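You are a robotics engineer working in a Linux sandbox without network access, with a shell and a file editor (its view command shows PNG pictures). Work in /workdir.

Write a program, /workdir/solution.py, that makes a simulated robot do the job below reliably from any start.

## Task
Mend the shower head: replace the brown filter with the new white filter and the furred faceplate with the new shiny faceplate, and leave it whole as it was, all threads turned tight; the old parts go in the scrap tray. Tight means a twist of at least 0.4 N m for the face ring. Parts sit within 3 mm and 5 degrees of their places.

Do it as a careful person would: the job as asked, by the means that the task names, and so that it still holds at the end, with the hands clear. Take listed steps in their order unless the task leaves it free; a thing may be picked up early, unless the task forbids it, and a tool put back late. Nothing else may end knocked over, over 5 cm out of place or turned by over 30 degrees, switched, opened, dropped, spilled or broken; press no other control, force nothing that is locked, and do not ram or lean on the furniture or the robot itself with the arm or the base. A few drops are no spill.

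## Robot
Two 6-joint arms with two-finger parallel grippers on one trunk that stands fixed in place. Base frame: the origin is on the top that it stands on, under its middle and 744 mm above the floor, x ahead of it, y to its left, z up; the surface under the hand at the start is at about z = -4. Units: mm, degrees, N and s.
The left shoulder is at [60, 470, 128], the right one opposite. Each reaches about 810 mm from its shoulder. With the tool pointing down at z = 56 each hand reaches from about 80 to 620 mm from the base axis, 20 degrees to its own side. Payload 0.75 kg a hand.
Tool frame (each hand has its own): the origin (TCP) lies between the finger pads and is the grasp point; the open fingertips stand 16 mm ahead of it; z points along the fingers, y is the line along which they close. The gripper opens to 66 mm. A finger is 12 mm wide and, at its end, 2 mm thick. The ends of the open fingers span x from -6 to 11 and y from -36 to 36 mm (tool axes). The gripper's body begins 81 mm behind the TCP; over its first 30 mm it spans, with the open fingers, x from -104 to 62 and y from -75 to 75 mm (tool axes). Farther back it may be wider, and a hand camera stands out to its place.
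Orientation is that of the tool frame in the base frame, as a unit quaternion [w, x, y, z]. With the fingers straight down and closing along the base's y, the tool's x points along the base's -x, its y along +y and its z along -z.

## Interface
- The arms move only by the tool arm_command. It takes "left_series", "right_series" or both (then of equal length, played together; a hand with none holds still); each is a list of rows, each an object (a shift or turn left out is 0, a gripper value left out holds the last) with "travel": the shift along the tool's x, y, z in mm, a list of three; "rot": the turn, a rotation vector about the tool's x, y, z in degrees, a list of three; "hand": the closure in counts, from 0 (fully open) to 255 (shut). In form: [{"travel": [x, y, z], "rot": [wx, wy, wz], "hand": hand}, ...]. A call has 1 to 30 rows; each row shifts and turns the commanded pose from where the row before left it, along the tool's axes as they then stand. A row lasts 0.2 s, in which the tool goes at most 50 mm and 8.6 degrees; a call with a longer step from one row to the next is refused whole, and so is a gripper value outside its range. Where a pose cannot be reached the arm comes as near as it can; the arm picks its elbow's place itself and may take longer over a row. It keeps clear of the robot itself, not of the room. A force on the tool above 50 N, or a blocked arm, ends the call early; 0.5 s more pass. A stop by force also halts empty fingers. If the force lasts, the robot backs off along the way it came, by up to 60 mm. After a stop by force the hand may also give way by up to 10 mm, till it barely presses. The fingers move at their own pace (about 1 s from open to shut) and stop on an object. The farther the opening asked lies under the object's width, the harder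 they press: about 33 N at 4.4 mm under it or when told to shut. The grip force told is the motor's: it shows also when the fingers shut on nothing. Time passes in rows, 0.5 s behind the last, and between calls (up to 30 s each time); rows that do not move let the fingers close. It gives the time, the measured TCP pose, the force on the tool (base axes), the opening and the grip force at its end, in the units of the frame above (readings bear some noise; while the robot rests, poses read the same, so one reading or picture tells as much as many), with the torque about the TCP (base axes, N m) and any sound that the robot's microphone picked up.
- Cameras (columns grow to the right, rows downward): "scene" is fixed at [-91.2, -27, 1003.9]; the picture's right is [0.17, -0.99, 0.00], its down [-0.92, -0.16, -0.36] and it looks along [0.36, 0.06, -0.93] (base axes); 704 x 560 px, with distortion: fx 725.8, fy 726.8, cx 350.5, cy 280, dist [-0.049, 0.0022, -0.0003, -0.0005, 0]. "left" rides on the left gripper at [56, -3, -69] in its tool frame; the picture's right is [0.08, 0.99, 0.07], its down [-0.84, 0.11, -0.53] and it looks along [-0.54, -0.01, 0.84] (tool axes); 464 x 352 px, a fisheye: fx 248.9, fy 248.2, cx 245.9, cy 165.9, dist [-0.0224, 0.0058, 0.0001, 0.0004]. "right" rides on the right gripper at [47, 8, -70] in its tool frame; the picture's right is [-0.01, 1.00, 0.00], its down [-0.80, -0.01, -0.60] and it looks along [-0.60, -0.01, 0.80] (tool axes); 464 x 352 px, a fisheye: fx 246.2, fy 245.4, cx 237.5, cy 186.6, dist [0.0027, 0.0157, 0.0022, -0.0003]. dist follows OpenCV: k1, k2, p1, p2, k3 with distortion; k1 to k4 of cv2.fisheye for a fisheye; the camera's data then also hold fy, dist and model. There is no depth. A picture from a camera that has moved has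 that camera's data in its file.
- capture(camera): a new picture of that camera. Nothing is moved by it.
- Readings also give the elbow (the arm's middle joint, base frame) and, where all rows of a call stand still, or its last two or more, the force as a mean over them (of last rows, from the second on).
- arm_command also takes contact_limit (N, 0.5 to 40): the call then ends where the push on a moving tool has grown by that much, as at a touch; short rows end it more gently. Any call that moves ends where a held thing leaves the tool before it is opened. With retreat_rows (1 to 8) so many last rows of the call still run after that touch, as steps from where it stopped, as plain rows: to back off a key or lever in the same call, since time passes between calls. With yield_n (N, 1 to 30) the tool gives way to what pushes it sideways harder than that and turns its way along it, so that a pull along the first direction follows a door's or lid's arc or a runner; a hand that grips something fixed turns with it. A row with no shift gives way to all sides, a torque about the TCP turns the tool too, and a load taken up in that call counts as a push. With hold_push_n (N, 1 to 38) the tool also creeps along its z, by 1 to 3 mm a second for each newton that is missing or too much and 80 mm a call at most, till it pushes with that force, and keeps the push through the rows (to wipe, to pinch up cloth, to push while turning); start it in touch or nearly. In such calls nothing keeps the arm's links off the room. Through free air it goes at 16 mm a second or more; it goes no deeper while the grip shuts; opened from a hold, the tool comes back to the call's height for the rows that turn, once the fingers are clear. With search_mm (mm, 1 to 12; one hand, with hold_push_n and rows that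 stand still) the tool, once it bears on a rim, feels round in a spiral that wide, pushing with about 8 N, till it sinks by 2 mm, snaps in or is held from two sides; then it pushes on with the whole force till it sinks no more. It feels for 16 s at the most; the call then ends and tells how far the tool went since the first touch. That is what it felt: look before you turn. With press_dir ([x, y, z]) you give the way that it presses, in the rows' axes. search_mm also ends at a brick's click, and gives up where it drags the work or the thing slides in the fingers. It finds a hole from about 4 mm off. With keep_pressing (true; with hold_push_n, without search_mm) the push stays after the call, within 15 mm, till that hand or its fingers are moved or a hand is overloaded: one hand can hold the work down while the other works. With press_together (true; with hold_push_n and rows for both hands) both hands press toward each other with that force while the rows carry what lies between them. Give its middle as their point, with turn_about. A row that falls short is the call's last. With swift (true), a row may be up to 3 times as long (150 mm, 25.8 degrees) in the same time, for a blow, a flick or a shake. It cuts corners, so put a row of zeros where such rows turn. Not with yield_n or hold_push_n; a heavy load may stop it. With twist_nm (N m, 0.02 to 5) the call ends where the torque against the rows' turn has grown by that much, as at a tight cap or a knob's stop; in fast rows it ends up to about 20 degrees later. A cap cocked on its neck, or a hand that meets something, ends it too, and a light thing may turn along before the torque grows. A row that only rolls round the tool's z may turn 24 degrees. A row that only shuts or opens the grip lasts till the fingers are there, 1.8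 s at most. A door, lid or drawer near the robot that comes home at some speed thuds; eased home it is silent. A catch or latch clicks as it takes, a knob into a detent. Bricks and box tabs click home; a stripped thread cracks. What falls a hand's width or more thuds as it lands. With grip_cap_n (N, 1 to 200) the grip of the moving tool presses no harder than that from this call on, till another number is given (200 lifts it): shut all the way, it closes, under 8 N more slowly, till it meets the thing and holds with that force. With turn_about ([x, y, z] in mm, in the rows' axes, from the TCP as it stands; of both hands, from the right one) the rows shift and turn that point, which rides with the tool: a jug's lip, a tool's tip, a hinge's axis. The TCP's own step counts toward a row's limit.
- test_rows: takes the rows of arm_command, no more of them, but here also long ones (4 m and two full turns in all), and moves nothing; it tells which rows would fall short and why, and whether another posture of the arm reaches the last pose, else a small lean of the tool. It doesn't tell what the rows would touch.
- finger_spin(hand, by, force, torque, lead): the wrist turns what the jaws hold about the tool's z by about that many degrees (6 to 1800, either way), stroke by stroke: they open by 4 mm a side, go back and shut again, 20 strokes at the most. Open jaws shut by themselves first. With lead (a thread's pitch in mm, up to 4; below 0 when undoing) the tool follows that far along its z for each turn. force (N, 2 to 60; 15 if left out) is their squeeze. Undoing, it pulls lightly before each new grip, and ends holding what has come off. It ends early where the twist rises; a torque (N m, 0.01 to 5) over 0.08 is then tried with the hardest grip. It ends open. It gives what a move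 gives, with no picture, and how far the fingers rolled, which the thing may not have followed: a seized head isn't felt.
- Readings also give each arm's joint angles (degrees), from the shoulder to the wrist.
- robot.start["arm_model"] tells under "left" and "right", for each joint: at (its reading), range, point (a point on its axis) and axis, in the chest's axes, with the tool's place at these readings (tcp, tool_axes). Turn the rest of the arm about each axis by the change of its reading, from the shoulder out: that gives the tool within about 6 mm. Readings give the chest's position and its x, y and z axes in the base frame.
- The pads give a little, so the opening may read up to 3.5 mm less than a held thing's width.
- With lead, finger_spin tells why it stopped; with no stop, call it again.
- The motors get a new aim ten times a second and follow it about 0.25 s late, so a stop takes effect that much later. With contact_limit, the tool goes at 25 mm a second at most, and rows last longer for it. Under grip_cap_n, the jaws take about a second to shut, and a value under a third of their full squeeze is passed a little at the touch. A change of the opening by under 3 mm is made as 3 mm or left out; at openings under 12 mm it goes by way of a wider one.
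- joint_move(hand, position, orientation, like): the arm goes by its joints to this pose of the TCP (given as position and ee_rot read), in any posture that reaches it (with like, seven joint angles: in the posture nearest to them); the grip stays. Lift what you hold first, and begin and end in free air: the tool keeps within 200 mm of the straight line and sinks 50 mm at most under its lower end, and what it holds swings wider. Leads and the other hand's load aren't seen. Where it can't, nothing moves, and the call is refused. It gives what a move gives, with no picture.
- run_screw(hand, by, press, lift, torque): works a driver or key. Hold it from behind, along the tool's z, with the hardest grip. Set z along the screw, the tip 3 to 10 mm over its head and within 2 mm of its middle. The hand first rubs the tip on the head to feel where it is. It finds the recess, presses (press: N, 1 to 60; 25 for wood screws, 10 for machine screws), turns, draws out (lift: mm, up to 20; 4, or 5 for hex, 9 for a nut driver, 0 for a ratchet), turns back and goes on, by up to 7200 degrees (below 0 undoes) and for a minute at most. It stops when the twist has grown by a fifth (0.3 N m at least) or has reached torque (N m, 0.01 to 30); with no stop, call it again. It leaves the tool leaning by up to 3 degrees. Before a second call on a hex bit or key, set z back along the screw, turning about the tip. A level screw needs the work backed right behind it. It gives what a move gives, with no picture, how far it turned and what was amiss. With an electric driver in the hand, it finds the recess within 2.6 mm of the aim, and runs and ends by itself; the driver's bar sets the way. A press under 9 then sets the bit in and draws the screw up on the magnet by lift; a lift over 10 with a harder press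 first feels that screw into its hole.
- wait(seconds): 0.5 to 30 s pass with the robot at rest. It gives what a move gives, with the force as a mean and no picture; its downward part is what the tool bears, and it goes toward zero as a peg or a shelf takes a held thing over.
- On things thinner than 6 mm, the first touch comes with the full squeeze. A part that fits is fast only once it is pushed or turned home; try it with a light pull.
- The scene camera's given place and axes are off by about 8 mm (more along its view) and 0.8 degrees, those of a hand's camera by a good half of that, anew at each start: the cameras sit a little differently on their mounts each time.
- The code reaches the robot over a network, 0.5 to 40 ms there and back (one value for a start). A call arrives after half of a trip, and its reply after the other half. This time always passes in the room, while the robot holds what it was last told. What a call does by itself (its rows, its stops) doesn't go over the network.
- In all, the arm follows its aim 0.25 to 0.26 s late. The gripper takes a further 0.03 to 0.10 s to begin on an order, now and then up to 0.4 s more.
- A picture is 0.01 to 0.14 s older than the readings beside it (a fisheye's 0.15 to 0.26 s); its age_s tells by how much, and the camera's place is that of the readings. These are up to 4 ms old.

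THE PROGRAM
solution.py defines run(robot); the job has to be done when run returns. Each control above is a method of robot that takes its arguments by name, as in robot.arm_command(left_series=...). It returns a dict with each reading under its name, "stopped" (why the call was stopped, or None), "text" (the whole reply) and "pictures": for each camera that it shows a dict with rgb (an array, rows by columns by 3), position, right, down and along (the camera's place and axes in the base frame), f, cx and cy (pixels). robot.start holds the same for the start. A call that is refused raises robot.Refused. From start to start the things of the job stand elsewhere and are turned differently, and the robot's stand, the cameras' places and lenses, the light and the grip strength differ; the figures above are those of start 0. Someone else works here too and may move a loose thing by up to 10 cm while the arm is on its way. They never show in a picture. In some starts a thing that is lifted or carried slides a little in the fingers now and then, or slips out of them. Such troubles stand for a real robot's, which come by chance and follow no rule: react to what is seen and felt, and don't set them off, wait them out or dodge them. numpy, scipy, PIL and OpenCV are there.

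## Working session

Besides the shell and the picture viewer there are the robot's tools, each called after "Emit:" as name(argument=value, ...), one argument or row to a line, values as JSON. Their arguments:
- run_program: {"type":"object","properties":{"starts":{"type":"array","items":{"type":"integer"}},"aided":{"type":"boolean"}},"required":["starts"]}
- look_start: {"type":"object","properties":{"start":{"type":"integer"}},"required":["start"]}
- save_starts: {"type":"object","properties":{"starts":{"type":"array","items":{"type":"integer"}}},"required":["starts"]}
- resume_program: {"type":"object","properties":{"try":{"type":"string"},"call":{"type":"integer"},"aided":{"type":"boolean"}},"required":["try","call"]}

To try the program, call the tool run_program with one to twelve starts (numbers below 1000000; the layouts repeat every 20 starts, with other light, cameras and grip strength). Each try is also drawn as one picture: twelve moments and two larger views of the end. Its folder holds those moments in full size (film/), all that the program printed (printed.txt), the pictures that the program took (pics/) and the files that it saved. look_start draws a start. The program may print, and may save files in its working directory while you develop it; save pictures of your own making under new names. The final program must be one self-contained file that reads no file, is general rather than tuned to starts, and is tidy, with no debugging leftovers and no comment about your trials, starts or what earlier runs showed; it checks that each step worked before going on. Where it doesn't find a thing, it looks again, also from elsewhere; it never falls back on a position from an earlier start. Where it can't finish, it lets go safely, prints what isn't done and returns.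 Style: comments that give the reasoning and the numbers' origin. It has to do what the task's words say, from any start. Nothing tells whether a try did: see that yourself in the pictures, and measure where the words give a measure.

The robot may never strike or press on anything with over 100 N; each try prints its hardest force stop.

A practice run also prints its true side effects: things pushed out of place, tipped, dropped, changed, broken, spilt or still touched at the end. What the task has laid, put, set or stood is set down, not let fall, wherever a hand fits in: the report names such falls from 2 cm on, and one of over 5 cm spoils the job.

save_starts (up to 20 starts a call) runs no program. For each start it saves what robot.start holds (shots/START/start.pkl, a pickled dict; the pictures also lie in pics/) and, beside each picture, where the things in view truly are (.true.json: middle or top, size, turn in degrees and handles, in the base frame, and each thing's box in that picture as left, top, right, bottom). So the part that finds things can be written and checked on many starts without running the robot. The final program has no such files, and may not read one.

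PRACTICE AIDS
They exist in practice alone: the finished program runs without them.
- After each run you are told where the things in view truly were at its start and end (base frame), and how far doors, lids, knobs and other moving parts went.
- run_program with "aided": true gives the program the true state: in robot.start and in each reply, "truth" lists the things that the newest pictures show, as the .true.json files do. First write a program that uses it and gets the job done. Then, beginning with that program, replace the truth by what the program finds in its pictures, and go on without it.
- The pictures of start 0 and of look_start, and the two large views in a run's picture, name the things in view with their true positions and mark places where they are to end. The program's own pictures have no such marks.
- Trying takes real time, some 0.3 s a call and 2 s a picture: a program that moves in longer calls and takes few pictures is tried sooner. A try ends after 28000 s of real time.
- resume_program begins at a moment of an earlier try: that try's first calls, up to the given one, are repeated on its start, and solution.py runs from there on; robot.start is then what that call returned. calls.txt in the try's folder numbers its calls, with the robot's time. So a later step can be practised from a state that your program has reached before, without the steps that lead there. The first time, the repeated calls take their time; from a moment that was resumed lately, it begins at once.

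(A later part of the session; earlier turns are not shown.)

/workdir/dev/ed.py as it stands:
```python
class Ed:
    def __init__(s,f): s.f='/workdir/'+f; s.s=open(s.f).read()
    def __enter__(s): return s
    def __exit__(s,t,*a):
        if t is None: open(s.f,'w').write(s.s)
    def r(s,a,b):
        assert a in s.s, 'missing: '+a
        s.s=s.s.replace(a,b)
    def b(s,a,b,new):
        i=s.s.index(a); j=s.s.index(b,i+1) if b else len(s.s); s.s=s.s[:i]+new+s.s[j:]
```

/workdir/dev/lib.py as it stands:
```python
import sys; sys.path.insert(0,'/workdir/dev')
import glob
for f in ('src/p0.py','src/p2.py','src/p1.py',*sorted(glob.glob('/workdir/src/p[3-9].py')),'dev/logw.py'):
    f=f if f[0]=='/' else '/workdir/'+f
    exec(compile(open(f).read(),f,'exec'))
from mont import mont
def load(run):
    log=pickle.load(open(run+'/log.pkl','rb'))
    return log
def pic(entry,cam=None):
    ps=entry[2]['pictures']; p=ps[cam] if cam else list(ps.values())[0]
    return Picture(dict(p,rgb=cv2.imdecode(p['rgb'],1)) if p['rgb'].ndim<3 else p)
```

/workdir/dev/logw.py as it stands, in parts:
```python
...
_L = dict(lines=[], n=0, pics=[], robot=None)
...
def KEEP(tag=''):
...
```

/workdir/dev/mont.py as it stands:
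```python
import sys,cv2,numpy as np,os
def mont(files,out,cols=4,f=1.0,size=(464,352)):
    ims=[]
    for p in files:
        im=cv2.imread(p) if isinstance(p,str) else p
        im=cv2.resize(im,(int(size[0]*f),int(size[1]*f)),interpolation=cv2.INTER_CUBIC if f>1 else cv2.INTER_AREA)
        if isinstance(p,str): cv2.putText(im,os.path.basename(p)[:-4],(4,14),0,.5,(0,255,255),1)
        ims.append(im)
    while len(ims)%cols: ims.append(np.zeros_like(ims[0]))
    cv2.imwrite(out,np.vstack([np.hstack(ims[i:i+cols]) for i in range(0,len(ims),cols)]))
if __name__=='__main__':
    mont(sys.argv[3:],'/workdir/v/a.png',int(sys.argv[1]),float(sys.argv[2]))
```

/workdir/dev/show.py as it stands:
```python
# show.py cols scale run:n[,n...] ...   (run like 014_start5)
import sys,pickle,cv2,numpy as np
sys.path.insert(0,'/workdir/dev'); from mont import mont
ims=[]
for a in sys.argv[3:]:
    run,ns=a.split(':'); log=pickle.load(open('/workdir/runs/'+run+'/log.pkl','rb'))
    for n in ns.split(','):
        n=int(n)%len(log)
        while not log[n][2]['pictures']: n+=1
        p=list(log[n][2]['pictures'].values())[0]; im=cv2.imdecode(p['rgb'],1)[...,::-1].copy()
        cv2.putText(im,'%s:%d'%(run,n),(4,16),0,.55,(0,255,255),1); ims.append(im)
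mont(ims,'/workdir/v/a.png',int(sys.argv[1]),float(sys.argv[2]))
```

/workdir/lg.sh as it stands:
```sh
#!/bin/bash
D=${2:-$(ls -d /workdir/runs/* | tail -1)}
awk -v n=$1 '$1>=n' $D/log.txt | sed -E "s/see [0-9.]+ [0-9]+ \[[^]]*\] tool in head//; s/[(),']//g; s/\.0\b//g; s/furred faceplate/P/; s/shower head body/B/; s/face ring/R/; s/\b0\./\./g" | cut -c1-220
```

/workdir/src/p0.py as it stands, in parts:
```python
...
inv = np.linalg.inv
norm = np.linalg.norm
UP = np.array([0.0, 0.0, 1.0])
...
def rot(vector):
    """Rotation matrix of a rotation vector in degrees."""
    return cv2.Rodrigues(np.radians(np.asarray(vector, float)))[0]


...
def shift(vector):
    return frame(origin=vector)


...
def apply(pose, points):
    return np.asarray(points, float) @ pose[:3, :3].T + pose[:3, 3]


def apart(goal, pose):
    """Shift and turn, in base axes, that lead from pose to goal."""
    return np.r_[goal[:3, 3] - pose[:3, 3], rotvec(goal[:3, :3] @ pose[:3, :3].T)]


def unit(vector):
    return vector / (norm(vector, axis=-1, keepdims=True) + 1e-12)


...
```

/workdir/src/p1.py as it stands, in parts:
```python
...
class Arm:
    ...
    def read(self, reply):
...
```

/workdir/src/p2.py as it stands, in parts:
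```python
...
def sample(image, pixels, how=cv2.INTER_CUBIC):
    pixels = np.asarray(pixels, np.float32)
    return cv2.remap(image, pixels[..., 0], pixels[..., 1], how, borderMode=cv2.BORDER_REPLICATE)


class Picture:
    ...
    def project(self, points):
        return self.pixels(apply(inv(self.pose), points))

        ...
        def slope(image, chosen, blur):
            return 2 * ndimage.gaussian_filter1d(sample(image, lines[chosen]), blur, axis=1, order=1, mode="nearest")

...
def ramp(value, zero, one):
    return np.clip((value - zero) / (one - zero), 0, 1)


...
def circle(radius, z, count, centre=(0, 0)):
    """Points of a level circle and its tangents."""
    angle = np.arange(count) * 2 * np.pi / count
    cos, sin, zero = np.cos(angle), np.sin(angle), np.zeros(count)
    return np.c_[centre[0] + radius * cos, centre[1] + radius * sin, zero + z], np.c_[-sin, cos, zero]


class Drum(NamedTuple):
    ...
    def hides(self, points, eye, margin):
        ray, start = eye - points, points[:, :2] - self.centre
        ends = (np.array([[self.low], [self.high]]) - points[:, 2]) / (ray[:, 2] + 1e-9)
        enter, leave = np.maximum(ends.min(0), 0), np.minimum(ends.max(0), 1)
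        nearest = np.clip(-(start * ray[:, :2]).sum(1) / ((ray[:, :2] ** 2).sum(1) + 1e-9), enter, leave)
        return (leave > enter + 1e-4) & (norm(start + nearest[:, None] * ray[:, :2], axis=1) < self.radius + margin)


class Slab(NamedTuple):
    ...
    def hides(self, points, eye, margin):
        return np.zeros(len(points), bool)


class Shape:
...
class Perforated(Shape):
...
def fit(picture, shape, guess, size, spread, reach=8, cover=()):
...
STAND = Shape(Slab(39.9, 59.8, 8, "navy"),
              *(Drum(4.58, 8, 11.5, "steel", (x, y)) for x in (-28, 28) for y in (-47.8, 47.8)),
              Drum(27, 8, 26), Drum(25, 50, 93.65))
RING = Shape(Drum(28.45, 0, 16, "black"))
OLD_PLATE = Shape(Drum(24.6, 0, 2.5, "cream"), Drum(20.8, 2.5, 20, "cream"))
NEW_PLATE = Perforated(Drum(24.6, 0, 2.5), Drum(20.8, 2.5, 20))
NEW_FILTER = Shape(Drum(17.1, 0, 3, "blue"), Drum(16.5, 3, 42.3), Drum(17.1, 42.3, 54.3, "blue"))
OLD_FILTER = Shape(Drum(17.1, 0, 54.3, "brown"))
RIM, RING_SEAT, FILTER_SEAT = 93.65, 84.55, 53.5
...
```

```bash
cd /workdir && cat > dev/fits.py <<'E'
exec(open('/workdir/dev/lib.py').read())
import re
def fits(runs, tag):
    for run in runs:
        log=load(run); txt=open(run+'/log.txt').read().split('\n')
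        cal=[l for l in txt if ' calib ' in l][-1]; head=np.array(re.findall(r'\[([^\]]*)\]',cal)[2].split(),float)
        for n,t,cam,blind,pose,size,share in pickle.load(open(run+'/fits.pkl','rb')):
            if t==tag:
                P=pic(log[n]); P.pose=cam; P.blind=cv2.imdecode(blind,0)
                side=log[n][1]['camera']; k=n
                while side+'_grip_width' not in log[k][2]: k-=1
                held=log[k][2][side+'_finger_force']>5
                where='hand' if held else 'head' if norm(pose[:2,3]-head[:2])<10 else 'table'
                yield run,n,P,pose,size,share,head,where
E
cat > /tmp/c.py <<'E'
exec(open('/workdir/dev/fits.py').read())
runs=sorted(glob.glob('runs/014*'))
F=list(fits(runs,'white filter'))
for r,lo,hi in ((17.1,42.3,54.3),(16.8,42.3,54.3),(16.8,42.3,53.8),(16.6,42.3,54.3),(16.8,41.5,53.5),(16.8,43,54.3)):
    S=Shape(Drum(r,0,3,'blue'),Drum(16.2,3,lo),Drum(r,lo,hi,'blue')); out={}
    for run,n,P,pose,size,share,head,where in F:
        s=fit(P,S,pose,size,(3,3,5,.3,.3,.1),5,[(STAND,shift(head))])
        out.setdefault(where,[]).append((s.pose[2,3]-(head[2]+(where=='head')*53.5*size if where!='hand' else pose[2,3]),s.share,norm(P.pose[:3,3]-pose[:3,3])))
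    t=np.array(out['table']); print(r,lo,hi,{k:np.median(v,0).round(2).tolist() for k,v in out.items()},np.median(t[t[:,2]<190],0),np.median(t[t[:,2]>190],0))
F=list(fits(runs,'shiny faceplate'))
for sp,h in ((5,20),(4.95,20),(4.95,20.3)):
    Perforated.HOLES=np.vstack([circle(sp * ring, h, max(1, 6 * ring))[0] for ring in range(4)]); out={}
    for run,n,P,pose,size,share,head,where in F:
        s=fit(P,NEW_PLATE,pose,size,(3,3,5,.3,.3,.1),5)
        out.setdefault(where,[]).append((s.pose[2,3]-(head[2]+(where=='head')*RIM*size if where!='hand' else pose[2,3]),s.share,norm(P.pose[:3,3]-pose[:3,3])))
    t=np.array(out['table']); print(sp,h,{k:np.median(v,0).round(2).tolist() for k,v in out.items()},np.median(t[t[:,2]<190],0),np.median(t[t[:,2]>190],0))
E
python3 /tmp/c.py
```

```text
17.1 42.3 54.3 {'table': [-3.22, 0.79, 198.64], 'hand': [-0.0, 0.85, 136.26], 'head': [-2.61, 0.98, 161.41]} [ -2.79   0.85 162.36] [ -4.89   0.76 224.17]
16.8 42.3 54.3 {'table': [-1.5, 0.8, 198.64], 'hand': [1.06, 0.86, 136.26], 'head': [-1.55, 0.98, 161.41]} [ -1.35   0.86 162.36] [ -2.13   0.77 224.17]
16.8 42.3 53.8 {'table': [-0.83, 0.8, 198.64], 'hand': [1.74, 0.88, 136.26], 'head': [-0.85, 0.95, 161.41]} [ -0.65   0.85 162.36] [ -1.49   0.76 224.17]
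16.6 42.3 54.3 {'table': [-0.35, 0.81, 198.64], 'hand': [1.76, 0.88, 136.26], 'head': [-0.36, 0.95, 161.41]} [ -0.33   0.86 162.36] [ -0.42   0.76 224.17]
16.8 41.5 53.5 {'table': [-0.65, 0.79, 198.64], 'hand': [1.89, 0.85, 136.26], 'head': [-0.73, 0.98, 161.41]} [ -0.47   0.86 162.36] [ -1.33   0.77 224.17]
16.8 43 54.3 {'table': [-1.33, 0.79, 198.64], 'hand': [1.28, 0.85, 136.26], 'head': [-1.34, 0.95, 161.41]} [ -1.09   0.86 162.36] [ -1.94   0.77 224.17]
5 20 {'table': [-1.25, 1.0, 216.35], 'hand': [0.0, 1.0, 104.4], 'head': [-1.09, 1.0, 128.79]} [ -1.     1.   132.75] [ -1.8    1.   224.59]
4.95 20 {'table': [-0.1, 1.0, 216.35], 'hand': [0.7, 1.0, 104.4], 'head': [-0.12, 1.0, 128.79]} [ -0.05   1.   132.75] [ -0.27   1.   224.59]
4.95 20.3 {'table': [-0.4, 1.0, 216.35], 'hand': [0.38, 1.0, 104.4], 'head': [-0.44, 1.0, 128.79]} [ -0.34   1.   132.75] [ -0.51   1.   224.59]
```

```bash
cd /workdir && cat > /tmp/e.py <<'E'
import sys; sys.path.insert(0,'dev')
from ed import Ed
with Ed('src/p2.py') as e:
    e.r('circle(5.0 * ring','circle(4.95 * ring')
    e.r('Shape(Drum(17.1, 0, 3, "blue"), Drum(16.5, 3, 42.3), Drum(17.1, 42.3, 54.3, "blue"))','Shape(Drum(16.55, 0, 3, "blue"), Drum(16.2, 3, 42.3), Drum(16.55, 42.3, 54.3, "blue"))')
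    e.r('Drum(17.1, 0, 54.3, "brown")','Drum(16.55, 0, 54.3, "brown")')
    e.r('''                found.append((points[~hidden]''','''                    if other.tone == piece.tone and isinstance(piece, Drum) and other.high == piece.low:
                        hidden |= other.hides(points, 2 * points - eye, -0.1)
                found.append((points[~hidden]''')
E
python3 /tmp/e.py; cat > /tmp/c.py <<'E'
exec(open('/workdir/dev/fits.py').read())
runs=sorted(glob.glob('runs/01[34]*')); rng=np.random.default_rng(0)
F=list(fits(runs,'furred faceplate'))
for R,t,r,h in ((24.6,2.5,20.8,20),(24.3,2.5,20.5,20),(24.3,2.5,20.5,19.5),(24.3,2.5,20.8,19),(24.3,3.5,20.5,19.5)):
    S=Shape(Drum(R,0,t,'cream'),Drum(r,t,h,'cream')); out=[]
    for run,n,P,pose,size,share,head,where in F:
        if where!='head': continue
        seat=shift(head+UP*RIM*size)
        s=fit(P,S,shift([*rng.normal(0,1.5,2),0])@seat,size,(8,8,3,.3,.3,.1),13)
        out.append((*apart(s.pose,seat)[:3],s.share))
    out=np.array(out); print(R,t,r,h,np.median(out,0),out.std(0),np.sort(out[:,3])[:5],np.sort(norm(out[:,:2],axis=1))[-4:])
E
python3 /tmp/c.py;  for s in 5 6 7 8 9 11; do ./lg.sh 0 runs/014_start$s | grep -A4 "pull plan" | grep -v settle | cut -d' ' -f2- | tr '\n' '|'; echo; done;  for s in 5 6 7 8 9 11; do ./lg.sh 0 runs/014_start$s | grep -E "pull [0-9]" | sed -E 's/.*pull [0-9]+ \[ ?[^ ]+ [^ ]+ ([^ ]+) ?\] ([^ ]+).* ([^ ]+) ?\]/\1,\2,\3/' | tr '\n' ' '; echo; done
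```

```text
24.6 2.5 20.8 20 [ 0.08 -0.55 -0.51  0.91] [0.38 0.71 0.28 0.04] [0.83 0.85 0.87 0.87 0.87] [1.7  1.75 1.81 2.01]
24.3 2.5 20.5 20 [-0.27 -0.08  0.85  0.9 ] [0.36 0.68 0.38 0.05] [0.83 0.84 0.85 0.85 0.86] [1.19 1.31 1.33 1.37]
24.3 2.5 20.5 19.5 [-0.3   0.01  1.38  0.92] [0.36 0.66 0.37 0.05] [0.83 0.85 0.85 0.85 0.86] [1.11 1.11 1.26 1.3 ]
24.3 2.5 20.8 19 [-0.25 -0.04  1.22  0.9 ] [0.36 0.66 0.33 0.05] [0.82 0.83 0.84 0.85 0.86] [1.15 1.15 1.23 1.36]
24.3 3.5 20.5 19.5 [-0.24  0.    1.29  0.91] [0.36 0.66 0.36 0.04] [0.83 0.84 0.86 0.87 0.87] [1.14 1.15 1.25 1.27]
pull plan 11.60|see brown filter .32 10 [ .59 1.89 4.1 -. -.02]|see shower head .00 0 [. . . . .]|hold -2.27 [ .01 -.24 .1 .32 -.35 .37] [-2.23 -4.3 13.41]|
pull plan 11.48|see brown filter .00 0 [. . . . .]|see shower head .00 0 [. . . . .]|hold -2.27 [-1.97 .15 -.58 -.57 .21 .13] [-.49 .26 10.47]|
pull plan 16.50|see brown filter .19 6 [-.08 -.92 5.19 .01 -.01]|see shower head .00 0 [. . . . .]|hold -2.12 [ .01 .33 -.96 .05 -.47 .31] [-.55 -.99 10.95]|
pull plan 14.55|see brown filter .33 10 [ 4.28 2.29 3.88 -.01 -.04]|see shower head .00 0 [. . . . .]|hold -2.25 [ 2.93 -1.16 -1.1 .46 .09 -.69] [-.63 -3.53 14.08]|
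pull plan 23.30|see brown filter .00 0 [. . . . .]|see shower head .00 0 [. . . . .]|hold -1.17 [ .71 -1.01 .17 .55 .55 -.79] [-.52 -2.04 12.76]|
pull plan 14.57|see brown filter .00 0 [. . . . .]|see shower head .00 0 [. . . . .]|hold -2.36 [ .64 -.88 1.68 .23 .64 -1.02] [-.24 -.73 13.21]|
-.09,-3.97,.09 5.25,-3.96,.09 12.57,-4.17,.09 17.8,-4.58,.09 24.41,-4.53,.09 
-2.35,-6.29,-.59 1.41,-7.29,-.7 5.17,-8.33,-.7 10.33,-9.28,-.7 18.1,-9.03,-.7 26.87,-8.52,-.68 
1.91,-5.39,-1.07 5.28,-6.24,-.87 11.44,-6.53,-.87 20.13,-6.15,-.97 28.41,-6.49,-.97 
1.15,-4.85,-1.1 6.63,-5.69,-1.09 9.83,-6.83,-1.09 14.51,-7.84,-1.09 21.79,-7.43,-1.09 28.08,-7.96,-1.09 
-1.68,-6.02,-.42 6.81,-5.44,-.72 13.5,-5.84,-.91 19.69,-4.65,-1.11 27.79,-6.17,-1.21 
-.95,-4.61,1.7 3.24,-6.69,1.7 8.22,-8.10,1.69 16.6,-7.68,1.7 22.89,-7.60,1.7 
```

```bash
cd /workdir && python3 dev/show.py 3 0.8 $(for s in 5 6 8; do echo 014_start$s:$(./lg.sh 0 runs/014_start$s | grep "see shower" | cut -d' ' -f1); done)
```

```text
(no output)
```

View /workdir/v/a.png

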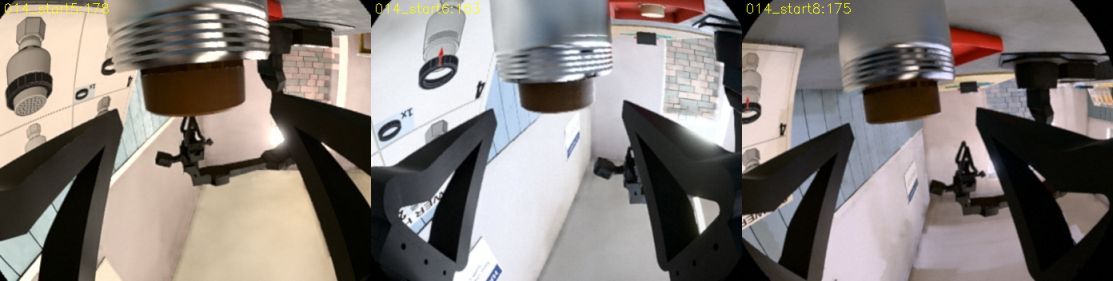

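```bash
cd /workdir && cat > /tmp/e.py <<'E'
import sys; sys.path.insert(0,'dev')
from ed import Ed
with Ed('src/p2.py') as e:
    e.r('Drum(24.6, 0, 2.5, "cream"), Drum(20.8, 2.5, 20, "cream")','Drum(24.5, 0, 2.5, "cream"), Drum(20.7, 2.5, 20, "cream")')
    e.r('''        above = eye[2] > (self.low + self.high) / 2
        points[:, 2] = np.where(near == above, self.low, self.high)
        tangents *= 1 if above else -1
''','''        top, bottom = near != (eye[2] > self.high), near == (eye[2] > self.low)
        tangents *= np.where(near, 1, -1)[:, None]
        points = np.vstack([points[top] + UP * self.high, points[bottom] + UP * self.low])
        tangents = np.vstack([-tangents[top], tangents[bottom]])
''')
E
python3 /tmp/e.py; cat > /tmp/c.py <<'E'
exec(open('/workdir/dev/fits.py').read())
runs=sorted(glob.glob('runs/014*')); ims=[]
for run,n,P,pose,size,share,head,where in fits(runs,'brown filter'):
    if P.pose[2,3]<130 and where=='head':
        seat=shift(head+UP*53.5*size)
        s=fit(P,OLD_FILTER,seat,size,(4,4,4,.3,.3,.1),30,[(STAND,shift(head))]); print(run,n,s.share,s.count,apart(s.pose,seat)); _L['n']=n; os.chdir('v'); KEEP('t'); os.chdir('..'); ims.append('v/fit_%04d_t.jpg'%n)
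mont(ims,'v/a.png',3,1)
E
python3 /tmp/c.py
```

```text
runs/014_start5 177 0.6818181818181818 15 [ 0.32 -0.26  0.16 -0.02 -0.02  0.  ]
runs/014_start7 171 0.5833333333333334 14 [ 2.94  1.86  2.34 -0.05  0.    0.  ]
runs/014_start8 174 0.5416666666666666 13 [ 3.04  0.09  1.67 -0.01  0.02  0.  ]
```

View /workdir/v/a.png

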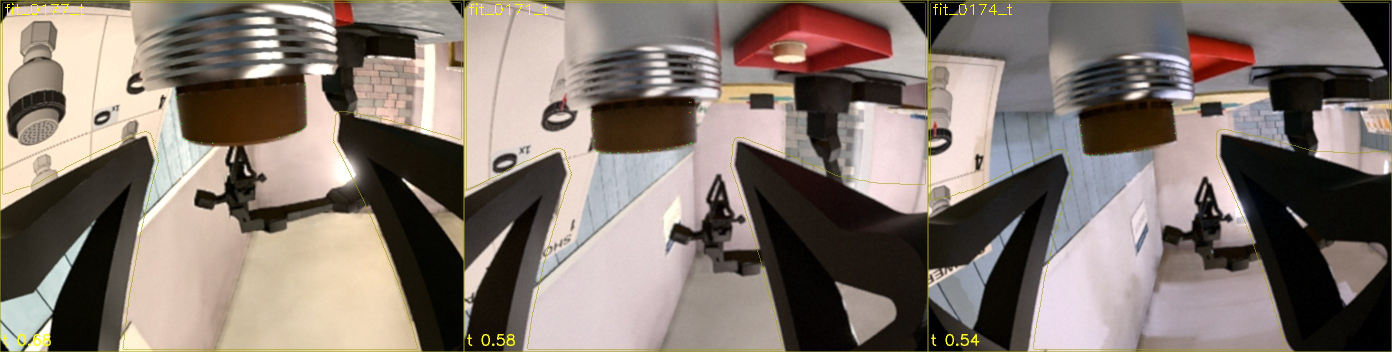

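```bash
cd /workdir && cat > dev/fp.py <<'E'
exec(open('/workdir/dev/fits.py').read())
runs=sorted(glob.glob(sys.argv[1])); rng=np.random.default_rng(0)
SH={'face ring':(RING,RING_SEAT),'furred faceplate':(OLD_PLATE,RIM),'shiny faceplate':(NEW_PLATE,RIM),'brown filter':(OLD_FILTER,FILTER_SEAT),'white filter':(NEW_FILTER,FILTER_SEAT)}
res={}
for tag,(S,seat) in SH.items():
    for run,n,P,pose,size,share,head,where in fits(runs,tag):
        if tag=='face ring' and rng.random()<.5: continue
        cover=[(STAND,shift(head))]+([(OLD_PLATE,shift(head+UP*RIM*size))] if tag=='face ring' else [])
        s=fit(P,S,pose,size,(2,2,3,1.5,1.5,.1),13,cover); res.setdefault((tag,'TRUE '+where),[]).append(s.share)
        if where=='head' and tag!='face ring':
            for t2,(S2,seat2) in SH.items():
                if t2!=tag: res.setdefault((t2,'false on '+tag),[]).append(fit(P,S2,shift(head+UP*seat2*size),size,(2,2,4,1.5,1.5,.1),13,cover).share)
        if where=='table':
            res.setdefault((tag,'false table'),[]).append(fit(P,S,shift(rot(UP*rng.random()*360)[:,0]*70)@pose,size,(8,8,.7,.3,.3,.1),20,cover).share)
            res.setdefault((tag,'half off'),[]).append((lambda s:s.share*(norm(apart(s.pose,pose))>3))(fit(P,S,shift(rot(UP*rng.random()*360)[:,0]*rng.uniform(10,40))@pose,size,(8,8,.7,.3,.3,.1),13,cover)))
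for k in sorted(res):
    v=np.sort(res[k])
    if 'TRUE' in k[1]: print(k,len(v),v[:4],np.median(v).round(2))
    elif v[-1]>.2: print(k,len(v),v[-4:])
E
python3 dev/fp.py 'runs/01[34]*'
```

```text
('brown filter', 'TRUE hand') 18 [0.8  0.84 0.86 0.89] 0.94
('brown filter', 'TRUE head') 33 [0.57 0.65 0.68 0.7 ] 0.83
('brown filter', 'false on furred faceplate') 35 [0.47 0.47 0.48 0.48]
('face ring', 'TRUE hand') 28 [0.77 0.8  0.8  0.8 ] 0.9
('face ring', 'TRUE head') 67 [0.58 0.62 0.63 0.64] 0.81
('face ring', 'TRUE table') 11 [0.86 0.86 0.86 0.94] 0.95
('face ring', 'false on brown filter') 33 [0.22 0.23 0.23 0.32]
('face ring', 'false on furred faceplate') 35 [0.23 0.24 0.28 0.29]
('face ring', 'false on shiny faceplate') 8 [0.16 0.17 0.2  0.27]
('face ring', 'half off') 11 [0.   0.11 0.15 0.23]
('furred faceplate', 'TRUE hand') 32 [0. 0. 0. 0.] 0.97
('furred faceplate', 'TRUE head') 35 [0.75 0.78 0.81 0.83] 0.93
('furred faceplate', 'false on brown filter') 33 [0.59 0.59 0.6  0.65]
('furred faceplate', 'false on shiny faceplate') 8 [0.69 0.71 0.79 0.83]
('furred faceplate', 'false on white filter') 18 [0.28 0.28 0.31 0.31]
('shiny faceplate', 'TRUE hand') 27 [1. 1. 1. 1.] 1.0
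('shiny faceplate', 'TRUE head') 8 [1. 1. 1. 1.] 1.0
('shiny faceplate', 'TRUE table') 33 [1. 1. 1. 1.] 1.0
('shiny faceplate', 'false on brown filter') 33 [0.23 0.24 0.26 0.27]
('shiny faceplate', 'false on furred faceplate') 35 [0.81 0.82 0.82 0.84]
('shiny faceplate', 'false on white filter') 18 [0.23 0.24 0.24 0.26]
('shiny faceplate', 'false table') 33 [0.16 0.18 0.22 0.27]
('shiny faceplate', 'half off') 33 [0.47 0.5  0.51 0.51]
('white filter', 'TRUE hand') 27 [0.81 0.81 0.81 0.83] 0.87
('white filter', 'TRUE head') 18 [0.8  0.88 0.88 0.93] 0.96
('white filter', 'TRUE table') 36 [0.73 0.74 0.75 0.75] 0.85
('white filter', 'half off') 36 [0.14 0.15 0.24 0.28]
```

```bash
cd /workdir && cat > /tmp/c.py <<'E'
exec(open('/workdir/dev/fits.py').read())
runs=sorted(glob.glob('runs/01[34]*'))
for tag,r,z,z2 in (('furred faceplate',20.7,20,12),('brown filter',16.5,54.3,48)):
    top,side=[],[]
    for run,n,P,pose,size,share,head,where in fits(runs,tag):
        if share<.5: continue
        u=P.project(apply(pose,circle(r-2.5,z,20)[0]*size)); top.append(np.median(sample(P.colour,u[None])[0],0))
        d=unit((P.pose[:3,3]-pose[:3,3])*[1,1,0]); u=P.project(pose[:3,3]+(d*r+UP*z2)*size); side.append(sample(P.colour,u[None,None])[0,0])
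    for nm,c in (('top',top),('side',side)):
        R,G,B=np.array(c).T; pc=lambda v:np.percentile(v,[2,50,98]).round(2)
        print(tag,nm,'R',pc(R),'G',pc(G),'B',pc(B),'red',pc((R-G)/(R+G+.2)),'yel',pc((G-B)/(G+B+.2)))
E
python3 /tmp/c.py
```

```text
furred faceplate top R [0.16 1.4  2.06] G [0.26 1.3  1.9 ] B [0.35 1.1  1.56] red [-0.21  0.04  0.05] yel [-0.11  0.08  0.11]
furred faceplate side R [0.17 1.16 1.77] G [0.28 1.08 1.63] B [0.31 0.9  1.3 ] red [-0.22  0.04  0.06] yel [-0.16  0.08  0.12]
brown filter top R [0.48 0.66 1.03] G [0.28 0.41 0.61] B [0.09 0.16 0.28] red [0.16 0.19 0.24] yel [0.24 0.32 0.42]
brown filter side R [0.39 0.56 0.81] G [0.22 0.31 0.46] B [0.02 0.08 0.18] red [0.17 0.22 0.27] yel [0.27 0.41 0.51]
```

```bash
cd /workdir && cat > /tmp/e.py <<'E'
import sys; sys.path.insert(0,'dev')
from ed import Ed
with Ed('src/p2.py') as e:
    e.r('/ 2 * ramp(reddish, 0.3, 0.15)','/ 2 * ramp(reddish, 0.16, 0.08)')
    e.r('(green + blue + 0.2), 0.05, 0.25)','(green + blue + 0.2), 0.11, 0.25)')
    e.r('''            score[chosen] = np.sqrt(score[chosen] * np.maximum(-slope(self.tones[tone], chosen, 3), 0))
''','''            inside = sample(self.tones[tone], (lines - 2.5 * normals[:, None])[chosen]) > 0.4
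            score[chosen] = np.sqrt(score[chosen] * np.maximum(-slope(self.tones[tone], chosen, 3), 0))
            toned[chosen] = inside
''')
    e.r('''        for tone in set(tones) & set(self.tones):''','''        toned = np.ones(score.shape, bool)
        for tone in set(tones) & set(self.tones):''')
    e.r('''axis=1)) & (np.abs(offsets) <= reach)''','''axis=1)) & (np.abs(offsets) <= reach) & toned''')
E
python3 /tmp/e.py; python3 dev/fp.py 'runs/01[34]*'
```

```text
('brown filter', 'TRUE hand') 18 [0.76 0.82 0.85 0.86] 0.91
('brown filter', 'TRUE head') 33 [0.43 0.43 0.62 0.7 ] 0.81
('brown filter', 'false on furred faceplate') 35 [0.   0.23 0.29 0.32]
('face ring', 'TRUE hand') 28 [0.72 0.75 0.77 0.78] 0.86
('face ring', 'TRUE head') 67 [0.5  0.53 0.58 0.59] 0.78
('face ring', 'TRUE table') 11 [0.83 0.86 0.86 0.86] 0.94
('face ring', 'false on brown filter') 33 [0.21 0.21 0.22 0.24]
('face ring', 'false on furred faceplate') 35 [0.15 0.18 0.21 0.23]
('face ring', 'false on shiny faceplate') 8 [0.   0.14 0.18 0.21]
('furred faceplate', 'TRUE hand') 32 [0. 0. 0. 0.] 0.96
('furred faceplate', 'TRUE head') 35 [0.82 0.84 0.84 0.85] 0.93
('furred faceplate', 'false on brown filter') 33 [0.33 0.33 0.34 0.34]
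('furred faceplate', 'false on shiny faceplate') 8 [0.64 0.65 0.67 0.69]
('furred faceplate', 'false on white filter') 18 [0.21 0.23 0.28 0.33]
('shiny faceplate', 'TRUE hand') 27 [1. 1. 1. 1.] 1.0
('shiny faceplate', 'TRUE head') 8 [1. 1. 1. 1.] 1.0
('shiny faceplate', 'TRUE table') 33 [1. 1. 1. 1.] 1.0
('shiny faceplate', 'false on brown filter') 33 [0.23 0.24 0.26 0.27]
('shiny faceplate', 'false on furred faceplate') 35 [0.81 0.82 0.82 0.84]
('shiny faceplate', 'false on white filter') 18 [0.23 0.24 0.24 0.26]
('shiny faceplate', 'false table') 33 [0.16 0.18 0.22 0.27]
('shiny faceplate', 'half off') 33 [0.47 0.5  0.51 0.51]
('white filter', 'TRUE hand') 27 [0.64 0.64 0.67 0.7 ] 0.74
('white filter', 'TRUE head') 18 [0.76 0.76 0.85 0.93] 0.95
('white filter', 'TRUE table') 36 [0.66 0.68 0.69 0.69] 0.72
('white filter', 'half off') 36 [0.15 0.15 0.24 0.28]
```

```bash
cd /workdir && cat > /tmp/e.py <<'E'
import sys; sys.path.insert(0,'dev')
from ed import Ed
with Ed('src/p2.py') as e:
    e.r('''            inside = sample(self.tones[tone], (lines - 2.5 * normals[:, None])[chosen]) > 0.4
''','')
    e.r('''            toned[chosen] = inside
''','')
    e.r('''        toned = np.ones(score.shape, bool)
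''','')
    e.r(' & toned','')
E
python3 /tmp/e.py; cat > /tmp/c.py <<'E'
exec(open('/workdir/dev/fits.py').read())
import types
runs=sorted(glob.glob('runs/01[34]*'))
for run in runs:
    log=load(run); txt=open(run+'/log.txt').read().split('\n'); n=[int(l.split()[0]) for l in txt if ' trial ' in l][0]
    f=[f for f in fits([run],'face ring') if f[1]<n][-1]; _,n0,P0,_,size,_,head,_=f
    P=pic(log[n]); raw0=pic(log[n0]).pose; side=log[n][1]['camera']
    a=Arm(types.SimpleNamespace(start=log[0][2]),side); t0=raw0@inv(a.told_mount); t1=P.pose@inv(a.told_mount)
    F=[g for g in pickle.load(open(run+'/fits.pkl','rb')) if g[0]==n]
    if not F: print(run,'none'); continue
    P.pose=F[0][2]; P.blind=cv2.imdecode(F[0][3],0); seat=shift(head+UP*RIM*size)
    print(run[5:],[(round(float(s.share),2),apart(s.pose,seat)[:3].round(1).tolist()) for s in (fit(P,NEW_PLATE,shift(UP*z)@seat,size,(2,2,6,.5,.5,.1),20) for z in (0,4,8))])
print(a.limits.tolist())
E
python3 /tmp/c.py; grep -h tight runs/01[34]*/log.txt | sed 's/0\././g';  grep -h screw runs/01[34]*/log.txt | cut -d' ' -f3- | tr '\n' '|'; ./lg.sh 140 runs/014_start6 | grep -E "lower|down" | head
```

```text
013_start1 [(0.73, [-1.3, -0.4, 0.4]), (0.73, [-1.3, -0.3, 0.5]), (0.34, [1.7, -3.4, 12.0])]
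013_start2 [(0.8, [-0.6, -1.3, -0.0]), (0.8, [-0.6, -1.3, 0.0]), (0.8, [-0.6, -1.2, 0.1])]
013_start3 [(0.8, [0.3, 2.2, -0.6]), (0.8, [0.3, 2.1, -0.6]), (0.8, [0.3, 2.1, -0.5])]
013_start4 [(0.76, [0.3, 1.2, 0.1]), (0.76, [0.3, 1.2, 0.2]), (0.77, [0.3, 1.1, 0.2])]
014_start1 [(0.8, [-0.5, -0.4, 0.1]), (0.8, [-0.5, -0.4, 0.2]), (0.81, [-0.5, -0.4, 0.3])]
014_start10 [(0.77, [-1.1, -1.9, 0.1]), (0.77, [-1.0, -1.9, 0.1]), (0.77, [-1.0, -1.9, 0.1])]
014_start11 [(0.76, [-0.3, 1.3, -0.3]), (0.74, [-0.3, 1.2, -0.2]), (0.74, [-0.3, 1.2, -0.1])]
014_start5 [(0.7, [-1.3, -1.7, -0.3]), (0.7, [-1.2, -1.7, -0.3]), (0.3, [-2.9, 3.1, 5.9])]
014_start6 [(0.73, [-0.2, 1.6, -0.1]), (0.74, [-0.3, 1.6, -0.2]), (0.77, [-0.3, 1.5, -0.1])]
014_start7 [(0.76, [-0.5, -2.0, 0.2]), (0.74, [-0.5, -2.0, 0.2]), (0.73, [-0.4, -2.0, 0.3])]
014_start8 [(0.69, [-0.6, -2.2, 0.1]), (0.69, [-0.5, -2.2, 0.1]), (0.41, [1.6, -3.0, 7.9])]
014_start9 [(0.76, [-0.4, 1.4, -0.2]), (0.76, [-0.4, 1.3, -0.1]), (0.36, [-3.1, -1.4, 7.0])]
[[-175.0, 175.0], [-104.0, 70.0], [2.0, 178.0], [-175.0, 175.0], [-105.0, 126.0], [-175.0, 175.0]]
421 tight [.11 .41 .55 .58 .49 .32 .36 .4 .5 .6 .68 .69 .74 .8 .84 .88 .91]
529 tight [.05 .51 .74 .77 .75 .7 .68 .65 .66 .63 .6 .25 .35 .39 .35 .46 .51 .65 .74 .75 .85 .88 .91]
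460 tight [.12 .31 .63 .86 .91]
381 tight [.12 .56 .73 .81 .88 .99]
417 tight [.38 .67 .78 .83 .92]
427 tight [.22 .43 .61 .62 .66 .63 .66 .73 .81 .81 .86 .88 .9 ]
385 tight [.45 .75 .82 .89 .93]
1.63 0.12|0.75 0.14|0.06 -0.05|8.04 0.11|4.70 0.17|2.81 0.13|1.60 0.16|-0.31 -0.05|3.71 0.16|2.04 0.13|0.68 0.18|-0.21 -0.08|2.61 0.16|0.41 0.10|-0.90 -0.10|7.73 0.05|4.16 0.15|2.02 0.16|0.51 0.15|-0.65 -0.02|4.50 0.16|2.65 0.13|0.93 0.11|-0.00 0.09|2.72 0.15|1.32 0.17|-0.44 0.12|153 lower 0 [ .26 -.42 .37] [1.48 .63 3.11]
154 lower 3 [ 1.15 -1.03 -.21] [-.99 .79 12.91]
154 down P 3 [ 1.15 -1.03 -.21] [-.99 .79 12.91]
194 lower 0 [-. -.78 .26] [ .14 -.85 2.89]
195 lower 3 [-.23 -.57 -1.81] [-.56 -1.04 4.09]
196 lower 6 [ 1.16 -1.76 -2.19] [-1.72 .45 10.81]
196 down brown filter 6 [ 1.16 -1.76 -2.19] [-1.72 .45 10.81]
```

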